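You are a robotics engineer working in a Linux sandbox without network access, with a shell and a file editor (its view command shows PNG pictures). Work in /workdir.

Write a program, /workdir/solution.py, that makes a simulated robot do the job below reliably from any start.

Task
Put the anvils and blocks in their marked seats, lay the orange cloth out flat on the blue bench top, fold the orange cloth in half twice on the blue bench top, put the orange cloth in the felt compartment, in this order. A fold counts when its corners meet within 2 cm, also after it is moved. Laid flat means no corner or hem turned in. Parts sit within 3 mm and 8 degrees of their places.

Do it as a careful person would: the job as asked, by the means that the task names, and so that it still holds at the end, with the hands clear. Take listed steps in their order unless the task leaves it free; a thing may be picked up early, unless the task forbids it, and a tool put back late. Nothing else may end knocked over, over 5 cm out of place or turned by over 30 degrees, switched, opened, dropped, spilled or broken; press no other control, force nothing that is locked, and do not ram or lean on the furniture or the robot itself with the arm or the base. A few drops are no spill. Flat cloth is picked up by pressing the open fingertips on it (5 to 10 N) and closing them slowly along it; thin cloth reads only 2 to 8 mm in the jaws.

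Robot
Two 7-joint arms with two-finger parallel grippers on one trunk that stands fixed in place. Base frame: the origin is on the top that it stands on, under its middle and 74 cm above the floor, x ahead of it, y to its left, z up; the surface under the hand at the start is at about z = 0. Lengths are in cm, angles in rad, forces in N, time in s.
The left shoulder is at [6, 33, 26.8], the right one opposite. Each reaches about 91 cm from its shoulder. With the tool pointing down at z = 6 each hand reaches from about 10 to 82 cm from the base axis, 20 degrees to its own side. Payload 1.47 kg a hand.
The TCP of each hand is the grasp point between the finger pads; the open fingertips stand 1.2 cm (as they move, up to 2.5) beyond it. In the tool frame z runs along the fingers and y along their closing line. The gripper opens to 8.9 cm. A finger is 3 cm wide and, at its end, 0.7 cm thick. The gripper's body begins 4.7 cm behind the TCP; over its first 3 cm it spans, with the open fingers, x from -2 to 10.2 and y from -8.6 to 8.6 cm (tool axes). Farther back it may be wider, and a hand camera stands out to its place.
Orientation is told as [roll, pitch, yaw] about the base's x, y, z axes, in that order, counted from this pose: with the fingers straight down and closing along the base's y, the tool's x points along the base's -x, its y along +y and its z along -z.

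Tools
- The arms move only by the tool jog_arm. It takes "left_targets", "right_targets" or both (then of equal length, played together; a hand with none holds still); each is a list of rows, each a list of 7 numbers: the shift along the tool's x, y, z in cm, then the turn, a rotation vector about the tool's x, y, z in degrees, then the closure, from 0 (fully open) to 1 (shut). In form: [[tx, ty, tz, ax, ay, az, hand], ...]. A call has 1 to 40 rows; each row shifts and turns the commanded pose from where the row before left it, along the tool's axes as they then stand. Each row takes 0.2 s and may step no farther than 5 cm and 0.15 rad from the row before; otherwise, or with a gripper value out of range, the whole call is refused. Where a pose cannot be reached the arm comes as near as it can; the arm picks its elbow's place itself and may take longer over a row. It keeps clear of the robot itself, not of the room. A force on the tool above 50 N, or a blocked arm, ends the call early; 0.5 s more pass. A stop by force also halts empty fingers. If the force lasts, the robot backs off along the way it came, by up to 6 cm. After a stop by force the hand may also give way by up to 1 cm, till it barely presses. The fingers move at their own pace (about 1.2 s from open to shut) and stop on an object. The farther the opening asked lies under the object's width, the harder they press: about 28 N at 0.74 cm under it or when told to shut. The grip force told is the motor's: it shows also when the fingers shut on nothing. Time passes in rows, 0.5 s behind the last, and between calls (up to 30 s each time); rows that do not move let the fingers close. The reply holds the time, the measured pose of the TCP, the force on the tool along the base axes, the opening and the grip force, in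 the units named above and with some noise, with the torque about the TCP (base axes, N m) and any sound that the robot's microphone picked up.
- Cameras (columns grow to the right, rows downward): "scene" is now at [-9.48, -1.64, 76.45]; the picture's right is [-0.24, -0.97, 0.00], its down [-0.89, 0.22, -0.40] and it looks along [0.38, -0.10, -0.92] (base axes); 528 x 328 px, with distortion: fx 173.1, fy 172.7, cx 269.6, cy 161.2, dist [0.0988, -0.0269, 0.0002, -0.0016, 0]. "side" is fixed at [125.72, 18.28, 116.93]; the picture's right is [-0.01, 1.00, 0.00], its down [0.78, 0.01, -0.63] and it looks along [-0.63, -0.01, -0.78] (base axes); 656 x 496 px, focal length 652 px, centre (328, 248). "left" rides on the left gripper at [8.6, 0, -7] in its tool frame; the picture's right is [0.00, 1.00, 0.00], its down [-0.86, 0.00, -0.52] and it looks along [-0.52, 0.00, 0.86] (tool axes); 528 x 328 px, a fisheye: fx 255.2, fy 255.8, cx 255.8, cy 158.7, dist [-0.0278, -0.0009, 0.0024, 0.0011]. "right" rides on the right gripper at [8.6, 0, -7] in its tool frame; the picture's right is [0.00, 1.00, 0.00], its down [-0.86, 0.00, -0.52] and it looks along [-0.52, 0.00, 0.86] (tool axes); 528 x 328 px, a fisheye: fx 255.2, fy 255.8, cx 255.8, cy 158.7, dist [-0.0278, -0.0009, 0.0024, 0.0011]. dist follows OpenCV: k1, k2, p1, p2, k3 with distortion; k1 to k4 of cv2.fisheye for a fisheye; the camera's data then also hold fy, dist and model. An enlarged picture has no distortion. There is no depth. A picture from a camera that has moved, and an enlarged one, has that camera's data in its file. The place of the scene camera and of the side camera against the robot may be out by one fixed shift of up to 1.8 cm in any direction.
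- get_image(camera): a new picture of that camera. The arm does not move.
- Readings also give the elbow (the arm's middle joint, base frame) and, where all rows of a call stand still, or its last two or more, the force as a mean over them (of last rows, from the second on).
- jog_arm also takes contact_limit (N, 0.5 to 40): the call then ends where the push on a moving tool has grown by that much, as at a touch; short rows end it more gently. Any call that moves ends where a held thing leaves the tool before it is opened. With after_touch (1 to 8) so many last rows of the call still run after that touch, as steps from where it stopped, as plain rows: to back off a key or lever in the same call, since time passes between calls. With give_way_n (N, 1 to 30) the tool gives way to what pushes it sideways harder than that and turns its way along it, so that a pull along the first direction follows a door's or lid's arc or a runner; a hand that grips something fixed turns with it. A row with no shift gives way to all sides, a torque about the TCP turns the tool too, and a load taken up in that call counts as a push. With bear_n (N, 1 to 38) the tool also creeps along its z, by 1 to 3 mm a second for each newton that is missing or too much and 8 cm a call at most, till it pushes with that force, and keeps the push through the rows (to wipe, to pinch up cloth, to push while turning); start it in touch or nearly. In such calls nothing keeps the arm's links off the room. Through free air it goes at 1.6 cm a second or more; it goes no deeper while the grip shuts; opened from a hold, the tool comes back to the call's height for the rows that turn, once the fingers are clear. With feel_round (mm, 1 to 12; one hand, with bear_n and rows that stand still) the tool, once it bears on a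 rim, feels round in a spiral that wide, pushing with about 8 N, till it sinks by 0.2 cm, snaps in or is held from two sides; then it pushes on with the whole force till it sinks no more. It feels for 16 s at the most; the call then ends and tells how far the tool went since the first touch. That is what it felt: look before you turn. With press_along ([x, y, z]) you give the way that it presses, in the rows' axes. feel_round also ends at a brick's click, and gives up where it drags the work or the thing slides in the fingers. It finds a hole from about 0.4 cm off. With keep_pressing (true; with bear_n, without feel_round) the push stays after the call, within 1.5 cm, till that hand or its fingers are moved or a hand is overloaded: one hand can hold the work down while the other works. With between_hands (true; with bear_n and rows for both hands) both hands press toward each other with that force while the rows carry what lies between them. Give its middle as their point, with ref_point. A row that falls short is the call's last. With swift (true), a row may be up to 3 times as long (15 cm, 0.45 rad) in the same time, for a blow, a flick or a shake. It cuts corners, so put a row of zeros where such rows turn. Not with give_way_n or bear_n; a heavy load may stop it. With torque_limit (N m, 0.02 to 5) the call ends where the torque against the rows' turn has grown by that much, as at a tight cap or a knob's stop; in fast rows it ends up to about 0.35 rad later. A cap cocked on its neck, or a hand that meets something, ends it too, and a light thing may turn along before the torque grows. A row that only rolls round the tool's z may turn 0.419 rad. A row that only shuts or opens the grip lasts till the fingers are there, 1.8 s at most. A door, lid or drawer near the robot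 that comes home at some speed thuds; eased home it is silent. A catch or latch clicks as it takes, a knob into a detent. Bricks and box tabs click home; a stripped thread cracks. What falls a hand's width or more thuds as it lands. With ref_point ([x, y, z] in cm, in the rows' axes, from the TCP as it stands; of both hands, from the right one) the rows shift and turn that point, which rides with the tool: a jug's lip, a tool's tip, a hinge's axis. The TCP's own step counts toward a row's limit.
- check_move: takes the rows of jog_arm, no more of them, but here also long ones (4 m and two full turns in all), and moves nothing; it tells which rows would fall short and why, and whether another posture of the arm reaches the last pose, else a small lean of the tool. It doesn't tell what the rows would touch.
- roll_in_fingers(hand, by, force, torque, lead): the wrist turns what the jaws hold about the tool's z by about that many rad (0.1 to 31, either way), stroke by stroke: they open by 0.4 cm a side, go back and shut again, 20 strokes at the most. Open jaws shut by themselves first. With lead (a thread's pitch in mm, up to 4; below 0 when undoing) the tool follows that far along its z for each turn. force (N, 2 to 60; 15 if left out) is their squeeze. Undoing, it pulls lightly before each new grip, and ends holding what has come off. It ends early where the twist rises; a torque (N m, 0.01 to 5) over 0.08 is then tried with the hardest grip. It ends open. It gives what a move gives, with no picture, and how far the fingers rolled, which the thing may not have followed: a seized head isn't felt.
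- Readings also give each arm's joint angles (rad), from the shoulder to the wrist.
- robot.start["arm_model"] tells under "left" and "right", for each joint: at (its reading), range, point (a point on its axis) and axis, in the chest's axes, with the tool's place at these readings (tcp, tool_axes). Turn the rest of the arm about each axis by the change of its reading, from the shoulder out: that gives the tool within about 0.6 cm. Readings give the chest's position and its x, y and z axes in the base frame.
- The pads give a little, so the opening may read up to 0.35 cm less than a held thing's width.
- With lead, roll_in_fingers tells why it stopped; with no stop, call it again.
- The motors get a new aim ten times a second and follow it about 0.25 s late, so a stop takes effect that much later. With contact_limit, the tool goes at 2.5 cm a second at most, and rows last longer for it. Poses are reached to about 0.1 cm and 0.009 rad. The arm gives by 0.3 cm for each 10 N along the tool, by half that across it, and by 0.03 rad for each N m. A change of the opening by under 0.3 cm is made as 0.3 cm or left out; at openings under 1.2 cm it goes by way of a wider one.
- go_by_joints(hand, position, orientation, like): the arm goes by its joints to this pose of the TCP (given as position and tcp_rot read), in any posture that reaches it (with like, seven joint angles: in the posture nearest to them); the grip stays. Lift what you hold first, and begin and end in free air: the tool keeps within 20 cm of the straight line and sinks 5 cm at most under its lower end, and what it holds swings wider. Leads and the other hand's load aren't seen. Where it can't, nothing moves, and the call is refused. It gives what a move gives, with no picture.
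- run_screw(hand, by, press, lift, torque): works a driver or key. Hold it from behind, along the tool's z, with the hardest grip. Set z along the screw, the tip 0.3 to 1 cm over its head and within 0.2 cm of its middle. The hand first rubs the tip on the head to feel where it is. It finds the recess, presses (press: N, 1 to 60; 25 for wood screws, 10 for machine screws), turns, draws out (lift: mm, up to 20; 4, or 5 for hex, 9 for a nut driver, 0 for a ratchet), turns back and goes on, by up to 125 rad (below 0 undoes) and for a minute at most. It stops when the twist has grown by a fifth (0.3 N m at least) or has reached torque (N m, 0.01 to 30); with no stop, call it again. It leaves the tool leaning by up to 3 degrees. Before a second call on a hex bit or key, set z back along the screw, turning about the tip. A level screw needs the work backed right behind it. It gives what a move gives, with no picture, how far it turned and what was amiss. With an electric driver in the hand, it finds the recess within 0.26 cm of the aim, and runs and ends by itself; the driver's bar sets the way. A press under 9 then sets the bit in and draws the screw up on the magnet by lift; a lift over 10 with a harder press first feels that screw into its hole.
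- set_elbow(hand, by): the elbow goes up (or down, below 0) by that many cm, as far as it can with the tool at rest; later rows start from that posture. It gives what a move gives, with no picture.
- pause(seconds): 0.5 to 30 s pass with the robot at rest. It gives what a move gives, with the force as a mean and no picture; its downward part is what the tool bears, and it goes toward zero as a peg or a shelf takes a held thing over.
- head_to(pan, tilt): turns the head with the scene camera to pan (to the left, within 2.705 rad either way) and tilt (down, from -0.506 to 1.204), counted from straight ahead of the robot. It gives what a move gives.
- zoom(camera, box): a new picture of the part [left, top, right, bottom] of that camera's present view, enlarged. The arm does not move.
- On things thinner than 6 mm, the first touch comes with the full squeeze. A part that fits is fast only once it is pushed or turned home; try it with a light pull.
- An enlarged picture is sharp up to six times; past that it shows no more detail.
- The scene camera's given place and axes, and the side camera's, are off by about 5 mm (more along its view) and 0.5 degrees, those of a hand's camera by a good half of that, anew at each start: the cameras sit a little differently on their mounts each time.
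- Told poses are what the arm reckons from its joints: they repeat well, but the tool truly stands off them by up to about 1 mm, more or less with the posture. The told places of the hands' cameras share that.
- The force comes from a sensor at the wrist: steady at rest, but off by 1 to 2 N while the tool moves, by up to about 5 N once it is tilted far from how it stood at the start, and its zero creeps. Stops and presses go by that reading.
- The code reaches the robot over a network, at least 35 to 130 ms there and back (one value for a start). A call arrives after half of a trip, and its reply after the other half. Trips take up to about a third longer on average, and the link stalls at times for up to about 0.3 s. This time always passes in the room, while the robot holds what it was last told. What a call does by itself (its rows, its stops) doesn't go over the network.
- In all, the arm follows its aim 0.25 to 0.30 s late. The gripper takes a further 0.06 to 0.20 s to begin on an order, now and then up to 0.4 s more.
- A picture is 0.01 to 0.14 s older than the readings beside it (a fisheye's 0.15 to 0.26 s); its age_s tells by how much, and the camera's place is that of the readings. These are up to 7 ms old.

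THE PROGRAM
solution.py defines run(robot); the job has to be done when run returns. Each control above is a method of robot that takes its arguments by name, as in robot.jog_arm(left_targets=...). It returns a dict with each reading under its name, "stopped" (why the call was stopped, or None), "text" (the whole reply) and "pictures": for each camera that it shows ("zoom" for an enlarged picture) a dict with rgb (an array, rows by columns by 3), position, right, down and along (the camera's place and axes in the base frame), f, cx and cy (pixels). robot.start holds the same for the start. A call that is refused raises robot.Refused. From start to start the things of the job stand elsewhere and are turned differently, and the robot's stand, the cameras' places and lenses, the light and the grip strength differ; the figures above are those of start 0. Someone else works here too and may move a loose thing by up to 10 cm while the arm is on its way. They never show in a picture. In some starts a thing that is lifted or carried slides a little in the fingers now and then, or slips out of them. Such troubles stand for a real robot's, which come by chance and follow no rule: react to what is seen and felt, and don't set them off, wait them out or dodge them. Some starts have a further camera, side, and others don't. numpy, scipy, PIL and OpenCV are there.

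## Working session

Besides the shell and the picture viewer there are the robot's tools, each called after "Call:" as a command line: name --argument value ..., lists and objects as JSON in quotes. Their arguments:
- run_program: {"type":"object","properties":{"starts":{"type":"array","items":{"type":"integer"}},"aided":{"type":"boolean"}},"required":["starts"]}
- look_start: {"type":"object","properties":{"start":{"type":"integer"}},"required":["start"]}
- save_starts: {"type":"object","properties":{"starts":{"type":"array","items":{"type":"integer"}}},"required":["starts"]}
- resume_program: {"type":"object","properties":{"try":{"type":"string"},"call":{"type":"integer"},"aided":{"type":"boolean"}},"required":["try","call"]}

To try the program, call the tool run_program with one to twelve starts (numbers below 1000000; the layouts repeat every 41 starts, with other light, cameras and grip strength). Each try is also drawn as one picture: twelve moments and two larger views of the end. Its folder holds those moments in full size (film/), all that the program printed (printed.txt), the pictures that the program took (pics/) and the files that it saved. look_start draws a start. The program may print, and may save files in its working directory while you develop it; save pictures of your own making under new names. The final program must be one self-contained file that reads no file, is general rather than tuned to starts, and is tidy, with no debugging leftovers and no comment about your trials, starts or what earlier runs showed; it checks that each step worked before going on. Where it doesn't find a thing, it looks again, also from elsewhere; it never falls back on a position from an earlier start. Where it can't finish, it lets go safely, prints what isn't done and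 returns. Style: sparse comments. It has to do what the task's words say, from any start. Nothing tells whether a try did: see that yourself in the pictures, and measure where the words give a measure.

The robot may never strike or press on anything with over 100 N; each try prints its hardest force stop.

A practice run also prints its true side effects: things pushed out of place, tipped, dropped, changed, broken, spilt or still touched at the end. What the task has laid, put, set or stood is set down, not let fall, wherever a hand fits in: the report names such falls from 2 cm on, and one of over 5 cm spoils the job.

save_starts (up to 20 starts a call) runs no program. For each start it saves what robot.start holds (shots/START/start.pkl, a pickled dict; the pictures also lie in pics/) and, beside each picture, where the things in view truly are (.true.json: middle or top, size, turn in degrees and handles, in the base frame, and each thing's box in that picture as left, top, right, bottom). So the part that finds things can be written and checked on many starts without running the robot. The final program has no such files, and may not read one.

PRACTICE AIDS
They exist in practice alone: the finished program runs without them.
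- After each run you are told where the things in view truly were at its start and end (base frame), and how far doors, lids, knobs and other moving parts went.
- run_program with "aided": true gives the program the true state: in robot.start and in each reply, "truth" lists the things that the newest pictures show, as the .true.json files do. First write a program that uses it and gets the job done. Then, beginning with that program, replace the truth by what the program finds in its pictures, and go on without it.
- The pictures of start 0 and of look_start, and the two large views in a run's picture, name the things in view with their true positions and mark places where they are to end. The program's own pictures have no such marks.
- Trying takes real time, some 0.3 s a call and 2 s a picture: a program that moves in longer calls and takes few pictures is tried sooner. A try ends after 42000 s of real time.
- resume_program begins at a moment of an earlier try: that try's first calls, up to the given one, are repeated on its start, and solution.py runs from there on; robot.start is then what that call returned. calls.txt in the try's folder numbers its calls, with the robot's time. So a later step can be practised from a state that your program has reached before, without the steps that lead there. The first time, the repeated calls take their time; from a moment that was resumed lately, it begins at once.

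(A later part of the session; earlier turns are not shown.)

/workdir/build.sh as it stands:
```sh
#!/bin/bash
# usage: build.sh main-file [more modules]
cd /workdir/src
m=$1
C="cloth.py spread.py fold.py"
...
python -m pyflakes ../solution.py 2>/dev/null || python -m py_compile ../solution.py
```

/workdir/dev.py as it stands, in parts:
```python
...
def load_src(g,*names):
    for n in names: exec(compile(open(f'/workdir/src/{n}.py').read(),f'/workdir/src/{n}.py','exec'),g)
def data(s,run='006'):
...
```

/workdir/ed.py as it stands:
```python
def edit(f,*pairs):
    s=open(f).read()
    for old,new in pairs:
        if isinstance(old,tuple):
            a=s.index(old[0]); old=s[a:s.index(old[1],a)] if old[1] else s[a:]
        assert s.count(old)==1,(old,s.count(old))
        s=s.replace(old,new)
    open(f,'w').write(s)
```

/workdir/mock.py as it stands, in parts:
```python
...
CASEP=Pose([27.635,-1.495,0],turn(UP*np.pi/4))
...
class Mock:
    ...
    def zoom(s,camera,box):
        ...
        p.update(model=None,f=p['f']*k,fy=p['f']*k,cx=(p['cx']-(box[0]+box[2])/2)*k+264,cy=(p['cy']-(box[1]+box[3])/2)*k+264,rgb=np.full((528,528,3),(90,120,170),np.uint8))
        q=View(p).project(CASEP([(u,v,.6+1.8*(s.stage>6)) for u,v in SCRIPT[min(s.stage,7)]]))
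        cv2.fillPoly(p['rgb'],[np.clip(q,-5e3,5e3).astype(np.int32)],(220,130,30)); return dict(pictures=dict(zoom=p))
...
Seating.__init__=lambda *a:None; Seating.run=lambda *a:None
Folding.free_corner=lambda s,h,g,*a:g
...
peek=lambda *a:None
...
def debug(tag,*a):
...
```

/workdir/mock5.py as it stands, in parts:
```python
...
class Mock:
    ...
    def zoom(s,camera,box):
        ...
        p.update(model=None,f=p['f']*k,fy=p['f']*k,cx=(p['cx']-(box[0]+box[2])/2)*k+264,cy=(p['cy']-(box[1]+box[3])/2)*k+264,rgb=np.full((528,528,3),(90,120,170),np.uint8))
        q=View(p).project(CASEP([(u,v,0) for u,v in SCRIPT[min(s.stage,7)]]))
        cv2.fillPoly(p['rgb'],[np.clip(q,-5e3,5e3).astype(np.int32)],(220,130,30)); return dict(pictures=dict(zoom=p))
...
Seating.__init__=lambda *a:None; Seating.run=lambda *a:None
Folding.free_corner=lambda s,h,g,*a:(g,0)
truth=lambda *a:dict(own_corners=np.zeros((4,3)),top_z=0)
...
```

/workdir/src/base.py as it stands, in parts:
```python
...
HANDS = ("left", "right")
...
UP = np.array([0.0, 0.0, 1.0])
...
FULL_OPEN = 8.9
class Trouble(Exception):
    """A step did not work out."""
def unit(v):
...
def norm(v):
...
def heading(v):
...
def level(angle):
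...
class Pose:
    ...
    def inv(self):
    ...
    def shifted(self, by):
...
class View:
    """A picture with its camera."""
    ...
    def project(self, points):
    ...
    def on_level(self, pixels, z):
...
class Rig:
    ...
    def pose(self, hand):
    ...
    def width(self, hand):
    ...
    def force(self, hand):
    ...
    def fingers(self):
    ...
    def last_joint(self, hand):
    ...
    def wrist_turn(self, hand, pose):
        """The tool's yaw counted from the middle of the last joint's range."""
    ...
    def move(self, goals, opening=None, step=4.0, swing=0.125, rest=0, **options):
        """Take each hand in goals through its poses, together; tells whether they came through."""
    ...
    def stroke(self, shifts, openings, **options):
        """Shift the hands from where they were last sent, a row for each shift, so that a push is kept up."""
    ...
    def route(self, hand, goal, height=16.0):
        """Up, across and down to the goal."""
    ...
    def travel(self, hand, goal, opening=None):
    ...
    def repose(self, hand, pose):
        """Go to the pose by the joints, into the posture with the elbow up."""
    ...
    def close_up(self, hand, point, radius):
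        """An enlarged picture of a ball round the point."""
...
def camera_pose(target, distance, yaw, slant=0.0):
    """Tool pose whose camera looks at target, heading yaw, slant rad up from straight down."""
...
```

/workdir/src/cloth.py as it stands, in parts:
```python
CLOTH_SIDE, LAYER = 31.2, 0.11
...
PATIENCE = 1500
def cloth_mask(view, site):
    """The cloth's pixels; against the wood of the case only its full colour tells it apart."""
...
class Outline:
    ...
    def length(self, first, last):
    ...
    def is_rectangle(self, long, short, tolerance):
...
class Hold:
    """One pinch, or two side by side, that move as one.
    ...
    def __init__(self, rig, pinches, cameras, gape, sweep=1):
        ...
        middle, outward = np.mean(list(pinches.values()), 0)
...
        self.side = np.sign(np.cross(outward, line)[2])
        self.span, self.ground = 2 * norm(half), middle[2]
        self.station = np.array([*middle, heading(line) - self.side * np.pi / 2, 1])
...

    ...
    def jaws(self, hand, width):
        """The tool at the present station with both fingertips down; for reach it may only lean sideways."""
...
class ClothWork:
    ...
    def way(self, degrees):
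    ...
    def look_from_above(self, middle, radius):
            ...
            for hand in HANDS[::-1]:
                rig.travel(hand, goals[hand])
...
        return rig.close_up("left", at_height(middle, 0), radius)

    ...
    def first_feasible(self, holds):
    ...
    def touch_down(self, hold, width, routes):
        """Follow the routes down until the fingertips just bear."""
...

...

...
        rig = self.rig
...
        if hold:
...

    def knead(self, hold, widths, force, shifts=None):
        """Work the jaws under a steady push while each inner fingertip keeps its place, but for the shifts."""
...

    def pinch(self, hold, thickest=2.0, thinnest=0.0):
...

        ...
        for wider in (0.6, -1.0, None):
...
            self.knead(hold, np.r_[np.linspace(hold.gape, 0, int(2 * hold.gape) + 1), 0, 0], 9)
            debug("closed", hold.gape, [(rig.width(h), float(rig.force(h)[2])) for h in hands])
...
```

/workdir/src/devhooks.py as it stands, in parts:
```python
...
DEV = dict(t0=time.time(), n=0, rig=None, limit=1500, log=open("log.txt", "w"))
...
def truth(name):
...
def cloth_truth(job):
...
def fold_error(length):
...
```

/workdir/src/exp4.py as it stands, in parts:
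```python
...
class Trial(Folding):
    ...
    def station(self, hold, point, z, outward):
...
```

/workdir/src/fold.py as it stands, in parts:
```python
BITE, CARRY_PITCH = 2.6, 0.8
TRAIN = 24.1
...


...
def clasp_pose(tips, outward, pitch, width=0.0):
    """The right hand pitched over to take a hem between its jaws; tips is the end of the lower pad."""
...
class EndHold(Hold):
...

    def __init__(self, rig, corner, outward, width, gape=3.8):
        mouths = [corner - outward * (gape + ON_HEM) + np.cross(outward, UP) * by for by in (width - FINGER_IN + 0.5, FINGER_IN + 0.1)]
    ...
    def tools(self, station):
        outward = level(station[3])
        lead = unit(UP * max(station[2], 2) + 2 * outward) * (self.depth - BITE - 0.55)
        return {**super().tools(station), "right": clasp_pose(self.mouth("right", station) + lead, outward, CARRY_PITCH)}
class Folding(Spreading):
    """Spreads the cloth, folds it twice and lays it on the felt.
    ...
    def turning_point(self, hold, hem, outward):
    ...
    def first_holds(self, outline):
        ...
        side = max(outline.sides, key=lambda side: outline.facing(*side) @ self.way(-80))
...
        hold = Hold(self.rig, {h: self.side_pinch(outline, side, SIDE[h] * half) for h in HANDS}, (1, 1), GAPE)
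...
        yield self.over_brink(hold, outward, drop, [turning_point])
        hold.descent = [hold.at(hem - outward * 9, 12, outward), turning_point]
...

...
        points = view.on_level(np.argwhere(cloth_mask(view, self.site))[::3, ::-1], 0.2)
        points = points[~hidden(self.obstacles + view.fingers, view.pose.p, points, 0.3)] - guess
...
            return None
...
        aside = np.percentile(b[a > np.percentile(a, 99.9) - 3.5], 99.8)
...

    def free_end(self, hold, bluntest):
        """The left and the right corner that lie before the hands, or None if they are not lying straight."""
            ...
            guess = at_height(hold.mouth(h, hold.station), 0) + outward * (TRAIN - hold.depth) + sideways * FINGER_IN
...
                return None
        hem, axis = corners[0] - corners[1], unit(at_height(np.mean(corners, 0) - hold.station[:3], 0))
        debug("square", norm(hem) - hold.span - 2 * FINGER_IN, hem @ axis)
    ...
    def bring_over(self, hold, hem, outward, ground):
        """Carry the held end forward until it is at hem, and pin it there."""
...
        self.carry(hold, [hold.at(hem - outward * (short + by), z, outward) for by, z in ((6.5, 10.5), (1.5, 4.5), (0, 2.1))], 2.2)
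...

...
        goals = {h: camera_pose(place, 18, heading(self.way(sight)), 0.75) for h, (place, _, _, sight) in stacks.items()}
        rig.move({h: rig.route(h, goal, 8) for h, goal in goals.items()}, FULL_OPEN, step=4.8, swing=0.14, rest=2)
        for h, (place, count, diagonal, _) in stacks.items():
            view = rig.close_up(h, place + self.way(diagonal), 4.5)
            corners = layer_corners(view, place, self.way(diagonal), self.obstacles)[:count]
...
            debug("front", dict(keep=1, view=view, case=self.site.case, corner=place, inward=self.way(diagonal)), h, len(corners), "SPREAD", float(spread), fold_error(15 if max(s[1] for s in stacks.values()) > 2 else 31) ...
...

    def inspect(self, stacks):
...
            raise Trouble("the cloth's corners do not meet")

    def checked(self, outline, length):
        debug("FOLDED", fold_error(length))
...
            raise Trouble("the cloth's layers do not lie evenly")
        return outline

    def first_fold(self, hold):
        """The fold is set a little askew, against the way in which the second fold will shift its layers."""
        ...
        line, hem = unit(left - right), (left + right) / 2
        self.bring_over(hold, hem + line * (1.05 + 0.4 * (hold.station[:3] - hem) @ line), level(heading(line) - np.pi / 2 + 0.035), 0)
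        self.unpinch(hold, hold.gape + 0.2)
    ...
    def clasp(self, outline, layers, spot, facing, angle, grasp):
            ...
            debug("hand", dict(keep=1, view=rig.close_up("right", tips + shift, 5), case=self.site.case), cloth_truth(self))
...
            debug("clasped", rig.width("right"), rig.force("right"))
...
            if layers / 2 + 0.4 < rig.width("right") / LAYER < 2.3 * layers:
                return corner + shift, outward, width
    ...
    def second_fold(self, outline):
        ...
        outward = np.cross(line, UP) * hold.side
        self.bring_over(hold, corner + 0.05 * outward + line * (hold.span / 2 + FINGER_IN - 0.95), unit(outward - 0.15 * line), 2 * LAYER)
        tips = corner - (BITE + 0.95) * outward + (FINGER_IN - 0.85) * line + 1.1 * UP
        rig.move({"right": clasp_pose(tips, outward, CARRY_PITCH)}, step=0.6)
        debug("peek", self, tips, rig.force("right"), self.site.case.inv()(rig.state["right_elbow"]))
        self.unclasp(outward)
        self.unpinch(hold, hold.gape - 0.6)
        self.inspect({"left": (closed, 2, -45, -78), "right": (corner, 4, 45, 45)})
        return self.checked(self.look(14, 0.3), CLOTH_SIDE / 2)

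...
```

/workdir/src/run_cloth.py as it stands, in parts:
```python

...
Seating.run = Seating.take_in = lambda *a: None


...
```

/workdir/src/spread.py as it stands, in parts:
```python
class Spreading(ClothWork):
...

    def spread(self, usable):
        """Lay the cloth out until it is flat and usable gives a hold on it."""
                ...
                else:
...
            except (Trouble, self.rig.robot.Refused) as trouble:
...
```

View /workdir/pics/m.png

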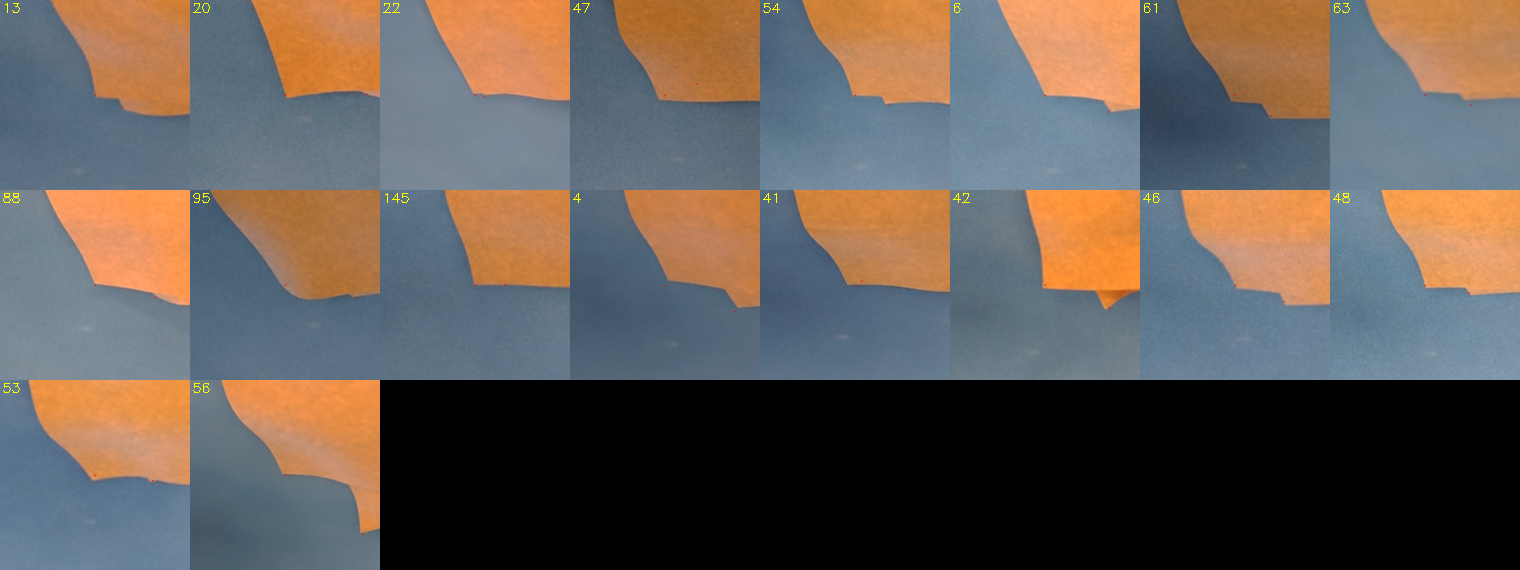

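```bash
cd /workdir; python - <<'EOF'
from ed import edit
edit('src/cloth.py',
('GAPE, FINGER_IN, ON_HEM = 4.3, 1.7, 0.9','GAPE, FINGER_IN, ON_HEM = 4.1, 1.7, 1.25'),
('''        line = pinches["left"][0] - middle if len(pinches) == 2 else np.cross(UP, outward)
''','''        half = pinches[self.hands[0]][0] - middle
        line = half if len(pinches) == 2 else np.cross(UP, outward)
'''),
('2 * norm(pinches["left"][0] - middle), middle[2]','2 * norm(half), middle[2]'),
('''                rig.travel(hand, goals[hand])
''','''                rig.travel(hand, goals[hand])
        for hand, swivel in zip(HANDS, (1.5, 0.4)):
            if abs(rig.state[hand + "_joint angles"][2]) > swivel:
                rig.repose(hand, goals[hand])
'''),
(('    def press_on(self','    def knead('),'''    def press_on(self, hold, width, run_up=0.0):
        """Set the fingertips on the cloth; gliding in over a run-up lays a curled edge down outward."""
        slope = (3, 1), (1.6, 1), (0.9, 0.95), (0.6, 0.7), (0.45, 0.35), (0.3, 0.05), (-0.06, 0)
        ways = {h: [hold.jaws(h, width).shifted(UP * z - share * run_up * level(hold.station[3])) for z, share in slope] for h in hold.pinching}
        self.touch_down(hold, width, {h: self.rig.route(h, way[0], 11) + way[1:] for h, way in ways.items()})

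    def pat(self, hand, spot, outward, run_up):
        """Press a raised corner flat with the shut fingers."""
        rig = self.rig
        holds = [Hold(rig, {hand: (spot, outward)}, [camera], 0) for camera in (1, -1)]
        hold = self.first_feasible(sorted(holds, key=lambda h: abs(rig.wrist_turn(hand, h.jaws(hand, 0)) - rig.last_joint(hand))))
        if hold:
            debug("ACT", "i", self.site.case.inv()(spot))
            self.press_on(hold, 0, run_up)
            self.knead(hold, [0] * 10, 5, {hand: np.outer([0] * 7 + [0.6, 2, 5], UP)})

'''),
('''            self.press_on(hold, hold.gape)
''','''            self.press_on(hold, hold.gape, 1.3 * hold.neat)
'''))
edit('src/spread.py',
(('    def smooth(self','    def spread(self'),''),
('''                    for fault in faults:
                        self.smooth(*fault)''','''                    for corner, outward, cut in faults:
                        self.pat("left", corner - 1.2 * outward, outward, np.clip(2 * cut + 0.5, 3, 6))'''))
edit('src/fold.py',
('width, gape=3.9)','width, gape=3.8)'),
('(self.depth - BITE - 0.4)','(self.depth - BITE - 0.55)'),
('''        half = outline.length(*side) / 2 + 0.2 - FINGER_IN
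''','''        half = min(outline.length(*side) + 0.4, CLOTH_SIDE) / 2 - FINGER_IN
'''),
('''        drop, turning_point = CLOTH_SIDE - hold.depth, self.turning_point(hold, hem, outward)
''','''        hold.neat, drop, turning_point = True, CLOTH_SIDE - hold.depth, self.turning_point(hold, hem, outward)
'''),
(('    def free_corner(self','    def free_end('),'''    def free_corner(self, hand, guess, outward, sideways, bluntest):
        """Where a corner of the cloth's free end lies, or None if it is cut off or its layers have come apart."""
        view, axes = self.rig.close_up(hand, guess, 7), np.array([outward, sideways])
        points = view.on_level(np.argwhere(cloth_mask(view, self.site))[::3, ::-1], 0.2)
        points = points[~hidden(self.obstacles + view.fingers, view.pose.p, points, 0.3)] - guess
        points = points[(np.abs(points) < 6).all(1)] @ axes.T
        if len(points) < 200:
            return None
        a, b = points.T
        aside = np.percentile(b[a > np.percentile(a, 99.9) - 3.5], 99.8)
        corner = np.array([np.percentile(a[b > aside - 3.5], 99.8), aside])
        cut = corner.sum() - np.percentile(a + b, 99.98)
        split = norm(points[(a + 0.4 * b).argmax()] - points[(0.4 * a + b).argmax()])
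        debug("corner", dict(keep=1, view=view, case=self.site.case), hand, self.site.case.inv()(guess + corner @ axes), *corner, cut, split, cloth_truth(self))
        return guess + corner @ axes if cut < bluntest and split < 2.0 and norm(corner) < 4 else None

'''),
('''            corner, cut = self.free_corner(h if h in hold.pinching else "left", guess, outward, sideways)
            if cut > bluntest or norm(corner - guess) > 4:
                return None
            corners.append(corner)
''','''            corners.append(self.free_corner(h if h in hold.pinching else "left", guess, outward, sideways, bluntest))
            if corners[-1] is None:
                return None
'''),
('short = hold.depth - 1.05','short = hold.depth - 1.3'),
(('    def inspect(self','    def first_fold('),'''    def corners_apart(self, stacks):
        """The hands that see corners which do not meet; a stack is its place, its number of corners, its diagonal and the view's heading."""
        rig, apart = self.rig, []
        goals = {h: camera_pose(place, 18, heading(self.way(sight)), 0.75) for h, (place, _, _, sight) in stacks.items()}
        rig.move({h: rig.route(h, goal, 8) for h, goal in goals.items()}, FULL_OPEN, step=4.8, swing=0.14, rest=2)
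        for h, (place, count, diagonal, _) in stacks.items():
            view = rig.close_up(h, place + self.way(diagonal), 4.5)
            corners = layer_corners(view, place, self.way(diagonal), self.obstacles)[:count]
            spread = norm(corners[:, None] - corners).max() if len(corners) else np.inf
            debug("front", dict(keep=1, view=view, case=self.site.case, corner=place, inward=self.way(diagonal)), h, len(corners), "SPREAD", float(spread), fold_error(15 if max(s[1] for s in stacks.values()) > 2 else 31), cloth_truth(self))
            if spread > 1.93:
                apart.append(h)
        return apart

    def inspect(self, stacks):
        """Make sure that the corners meet, if need be after pressing them flat."""
        apart = self.corners_apart(stacks)
        if len(stacks) == 2 and apart:
            self.look_from_above(self.last_seen, 20)
        for hand in apart:
            place, count, diagonal, _ = stacks[hand]
            self.pat(hand, place + self.way(diagonal) + UP * count * LAYER, -self.way(diagonal), 2.5)
            if len(apart) == 2:
                self.look_from_above(self.last_seen, 20)
        if apart and self.corners_apart(stacks):
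            raise Trouble("the cloth's corners do not meet")

    def checked(self, outline, length):
        debug("FOLDED", fold_error(length))
        if not (outline.is_rectangle(length, CLOTH_SIDE / 2, 2.2) and 0.935 < outline.share * 2 * CLOTH_SIDE / length < 1.11):
            raise Trouble("the cloth's layers do not lie evenly")
        return outline

'''),
('hem + 0.4 * line * (1 + (hold.station[:3] - hem) @ line), level(heading(line) - np.pi / 2 + 0.02), 0)','hem + line * (1.05 + 0.4 * (hold.station[:3] - hem) @ line), level(heading(line) - np.pi / 2 + 0.035), 0)'),
('''            if rig.pose("right").p[2] > 15 and abs(rig.state["right_joint angles"][2]) > 0.3:
                rig.repose("right", rig.pose("right"))
''',''),
('''            widths = [3.7, 2.8, 2.1, 1.4, 0.7, 0, 0, 0]
            rig.stroke({"right": [clasp_pose(tips + shift + UP * (0.2 - 0.52 * w), back, 1.3, w).p - waiting.p for w in widths]}, widths)
            debug("clasped", rig.width("right"), rig.force("right"))
''','''            away = level(heading(outward) + np.pi / 2 - angle)
            scoop = [clasp_pose(tips + shift + away * by + UP * z, back, 1.3, w).p - waiting.p for by, z, w in SCOOP]
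            rig.stroke({"right": scoop}, [w for *_, w in SCOOP])
            debug("clasped", rig.width("right"), rig.force("right"))
            debug("hand", dict(keep=1, view=rig.close_up("right", tips + shift, 4), case=self.site.case), cloth_truth(self))
'''),
('''TRAIN = 24.1
''','''TRAIN = 24.1
# The lower pad lifts a drooping hem along its arc, or it would fold it under: way outward, height and opening.
SCOOP = [(0.5, -2.0, 4.6), (1.0, -1.5, 4.0), (1.3, -0.9, 3.4), (1.4, -0.3, 2.8), (1.4, 0.1, 2.4), (1.3, 0.2, 2.4), (0.8, 0.2, 2.4),
         (0.3, 0.2, 2.4), *[(0, 0.2, width) for width in (2.4, 1.6, 0.8, 0, 0, 0)]]
'''),
('corner - 0.45 * outward + line * (hold.span / 2 + FINGER_IN - 0.75), unit(outward - 0.1 * line)','corner + 0.05 * outward + line * (hold.span / 2 + FINGER_IN - 0.95), unit(outward - 0.15 * line)'),
('tips = corner - (BITE + 1.2) * outward','tips = corner - (BITE + 0.95) * outward'),
('''        self.unclasp(outward)
        self.inspect({"right": (felt''','''        self.unclasp(outward)
        debug("peek", self, felt + 8 * outward)
        self.pat("right", felt + 10.4 * outward + 4 * LAYER * UP, outward, 1.5)
        self.inspect({"right": (felt'''))
for n,lim,extra in (('run_all',7000,''),('run_cloth',5000,'Seating.run = Seating.take_in = lambda *a: None\n')):
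    open(f'src/{n}.py','w').write('''

whole_job, _apart = run, Folding.corners_apart
'''+extra+'''

def corners_apart(self, stacks):
    apart, t = _apart(self, stacks), truth("orange cloth")
    if t:
        c = np.array(t["own_corners"])
        near = {h: c[norm(c - s[0]) < 10] for h, s in stacks.items()}
        true = [h for h, n in near.items() if (norm(n[:, None] - n).max() > 2 if len(n) else h in apart and not DEV.get("again"))]
        DEV["again"] = bool(true) and not DEV.get("again")
        debug("GATE", apart, true)
        return true
    return apart


Folding.corners_apart = corners_apart


def run(robot):
    DEV["limit"] = %d
    try:
        whole_job(robot)
    except OutOfTime:
        debug("CRASH", "OutOfTime")
'''%lim)
edit('mock.py',('lambda s,h,g,*a:(g,0)','lambda s,h,g,*a:g'),('layer_corners=lambda v,c,*a:np.array([c])','CNT=iter([3,3,0,0,3,3,0,0,3,0]+[0]*99)\nlayer_corners=lambda v,c,*a:np.array([c,c+next(CNT)])'),
("q=View(p).project(CASEP([(u,v,0) for","q=View(p).project(CASEP([(u,v,.6+1.8*(s.stage>6)) for"))
EOF
./build.sh run_cloth; N=62 python mock.py 6 | grep -v "FOLDED\|front\|square\|waiting"; grep -c " no:" /tmp/mock/log.txt
```

```text
the cloth's layers do not lie evenly; trying again
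[10 0] brink: -26.80 [33.52  0.02  0.  ]
[12 0] look: #1 216.15 [[16.2, 15.0, 14.2, 13.9], [0.1, 0.2, 0.1, 0.1], [1.9, 1.3, 2.0, 1.5]] None
[12 0] ACT: D 0.70 [43.34  4.27  0.  ]
[23 0] pinched: [0.2] [0.0]
[41 1] look: #4 579.74 [[28.8, 22.3, 21.9, 23.2], [0.2, 0.2, 0.1, 0.2], [1.6, 1.5, 2.0, 1.7]] None
[41 1] ACT: R+e 3.70 {'left': np.float64(0.7577424700881727), 'right': np.float64(0.9673075909156433)} [26.85 20.87 26.03 -7.96] 25.90 3.70
[50 1] pinched: [0.2, 0.2] [0.0, 0.0]
[56 1] tightened: False 27.80 {'left': (([0., 0., 0.]), 0.2), 'right': (([0., 0., 0.]), 0.2)}
[70 1] look: #7 409.70 [[0.2, 0.2, 0.2, 0.6], [0.0, 0.0, 0.0, 32.4], [1.1, 1.1, 1.2, 1.5]] None
[70 1] ACT: R- 3.52 {'left': np.float64(0.5683068525661296), 'right': np.float64(0.9542986399546288)} [32.98 -7.83 49.85 15.91] 22.63 3.69
[79 1] pinched: [0.2, 0.2] [0.0, 0.0]
[84 1] tightened: False 27.80 {'left': (([0., 0., 0.]), 0.2), 'right': (([0., 0., 0.]), 0.2)}
[97 1] look: #10 827.39 [[27.6, 29.9, 27.1, 29.2], [0.2, 0.2, 0.1, 0.6], [1.7, 1.7, 1.7, 1.9]] None
[99 2] look: #11 882.24 [[30.4, 29.9, 26.8, 29.4], [0.2, 0.2, 0.2, 1.7], [1.6, 1.7, 1.7, 2.3]] None
[99 2] ACT: He 2.12 180.23 27.34
[107 2] pinched: [0.2, 0.2] [0.0, 0.0]
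[127 2] look: #14 986.90 [[31.1, 31.3, 29.1, 31.3], [0.1, 2.1, 0.1, 0.1], [1.7, 1.7, 2.4, 1.7]] None
[127 2] ACT: i [ 48.67 -12.05   0.  ]
[138 2] look: #15 990.58 [[31.3, 31.0, 31.3, 31.3], [0.3, 0.1, 0.2, 0.1], [1.7, 1.7, 1.7, 1.7]] None
[138 2] ACT: f1
[147 2] pinched: [0.2, 0.2] [0.0, 0.0]
[176 3] ACT: i [47.42 -4.27  0.22]
[187 3] ACT: i [17.63 -4.27  0.22]
[213 3] look: #23 474.97 [[15.2, 30.5, 15.3, 30.7], [0.2, 0.1, 0.2, 0.2], [1.7, 1.7, 1.7, 1.7]] None
[213 3] ACT: f2
[227 3] look: #24 476.58 [[15.2, 30.7, 15.1, 30.9], [0.1, 0.1, 0.1, 0.2], [1.6, 1.7, 1.7, 1.7]] None
[227 3] edge: -26.80 [ 32.51 -25.66   0.  ] 16.08 15.42 5.89
[250 3] clasped: 0.42 [ 0.    0.   56.92]
[259 3] pinched: [0.42] [0.0]
[291 3] ACT: i [28.23  7.23  0.22]
[302 3] ACT: i [28.23 -7.18  0.44]
[329 4] look: #35 176.39 [[15.4, 13.0, 15.1, 9.8], [0.1, 0.0, 0.2, 0.0], [1.9, 1.4, 1.7, 1.7]] None
[331 4] look: #36 227.41 [[14.8, 14.7, 14.7, 15.0], [0.2, 0.2, 0.2, 0.2], [1.7, 1.7, 1.7, 1.7]] None
[331 4] TROUBLE: the cloth's layers do not lie evenly
[333 4] look: #37 229.01 [[14.9, 14.7, 15.0, 14.9], [0.2, 0.1, 0.3, 0.1], [1.7, 1.7, 1.7, 1.7]] None
[333 4] ACT: D 0.94 [22.02  5.73  0.  ]
[342 4] pinched: [0.8] [0.0]
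[374 5] look: #40 245.07 [[15.4, 15.4, 15.4, 15.4], [0.2, 0.2, 0.2, 0.1], [1.7, 1.7, 1.7, 1.7]] None
[374 5] ACT: D 0 [-0.07  2.37  1.8 ]
[389 5] pinched: [0.8] [0.0]
[421 6] look: #43 245.07 [[15.4, 15.4, 15.4, 15.4], [0.2, 0.2, 0.2, 0.1], [1.7, 1.7, 1.7, 1.7]] None
[421 6] ACT: D 0 [-0.07  2.37  1.8 ]
[436 6] pinched: [0.8] [0.0]
[436 6] CRASH: OutOfTime

85
```

```bash
cd /workdir; wc -l src/*.py; cat build.sh
```

```text
    43 src/_x.py
   306 src/base.py
   372 src/cloth.py
   101 src/devhooks.py
    44 src/exp1.py
    26 src/exp10.py
    30 src/exp11.py
    21 src/exp2.py
    17 src/exp3.py
   132 src/exp4.py
    59 src/exp5.py
    50 src/exp6.py
    23 src/exp7.py
    49 src/exp8.py
    15 src/exp9.py
   293 src/fold.py
    13 src/known.py
    33 src/main.py
   346 src/parts.py
    26 src/run_all.py
    27 src/run_cloth.py
    10 src/run_parts.py
    25 src/run_res.py
   168 src/shapes.py
   168 src/spread.py
   269 src/survey.py
   181 src/vision.py
  2847 total
#!/bin/bash
# usage: build.sh main-file [more modules]
cd /workdir/src
m=$1
C="cloth.py spread.py fold.py"
cat base.py shapes.py vision.py survey.py parts.py $C main.py devhooks.py $m.py > ../solution.py
python -m pyflakes ../solution.py 2>/dev/null || python -m py_compile ../solution.py
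```

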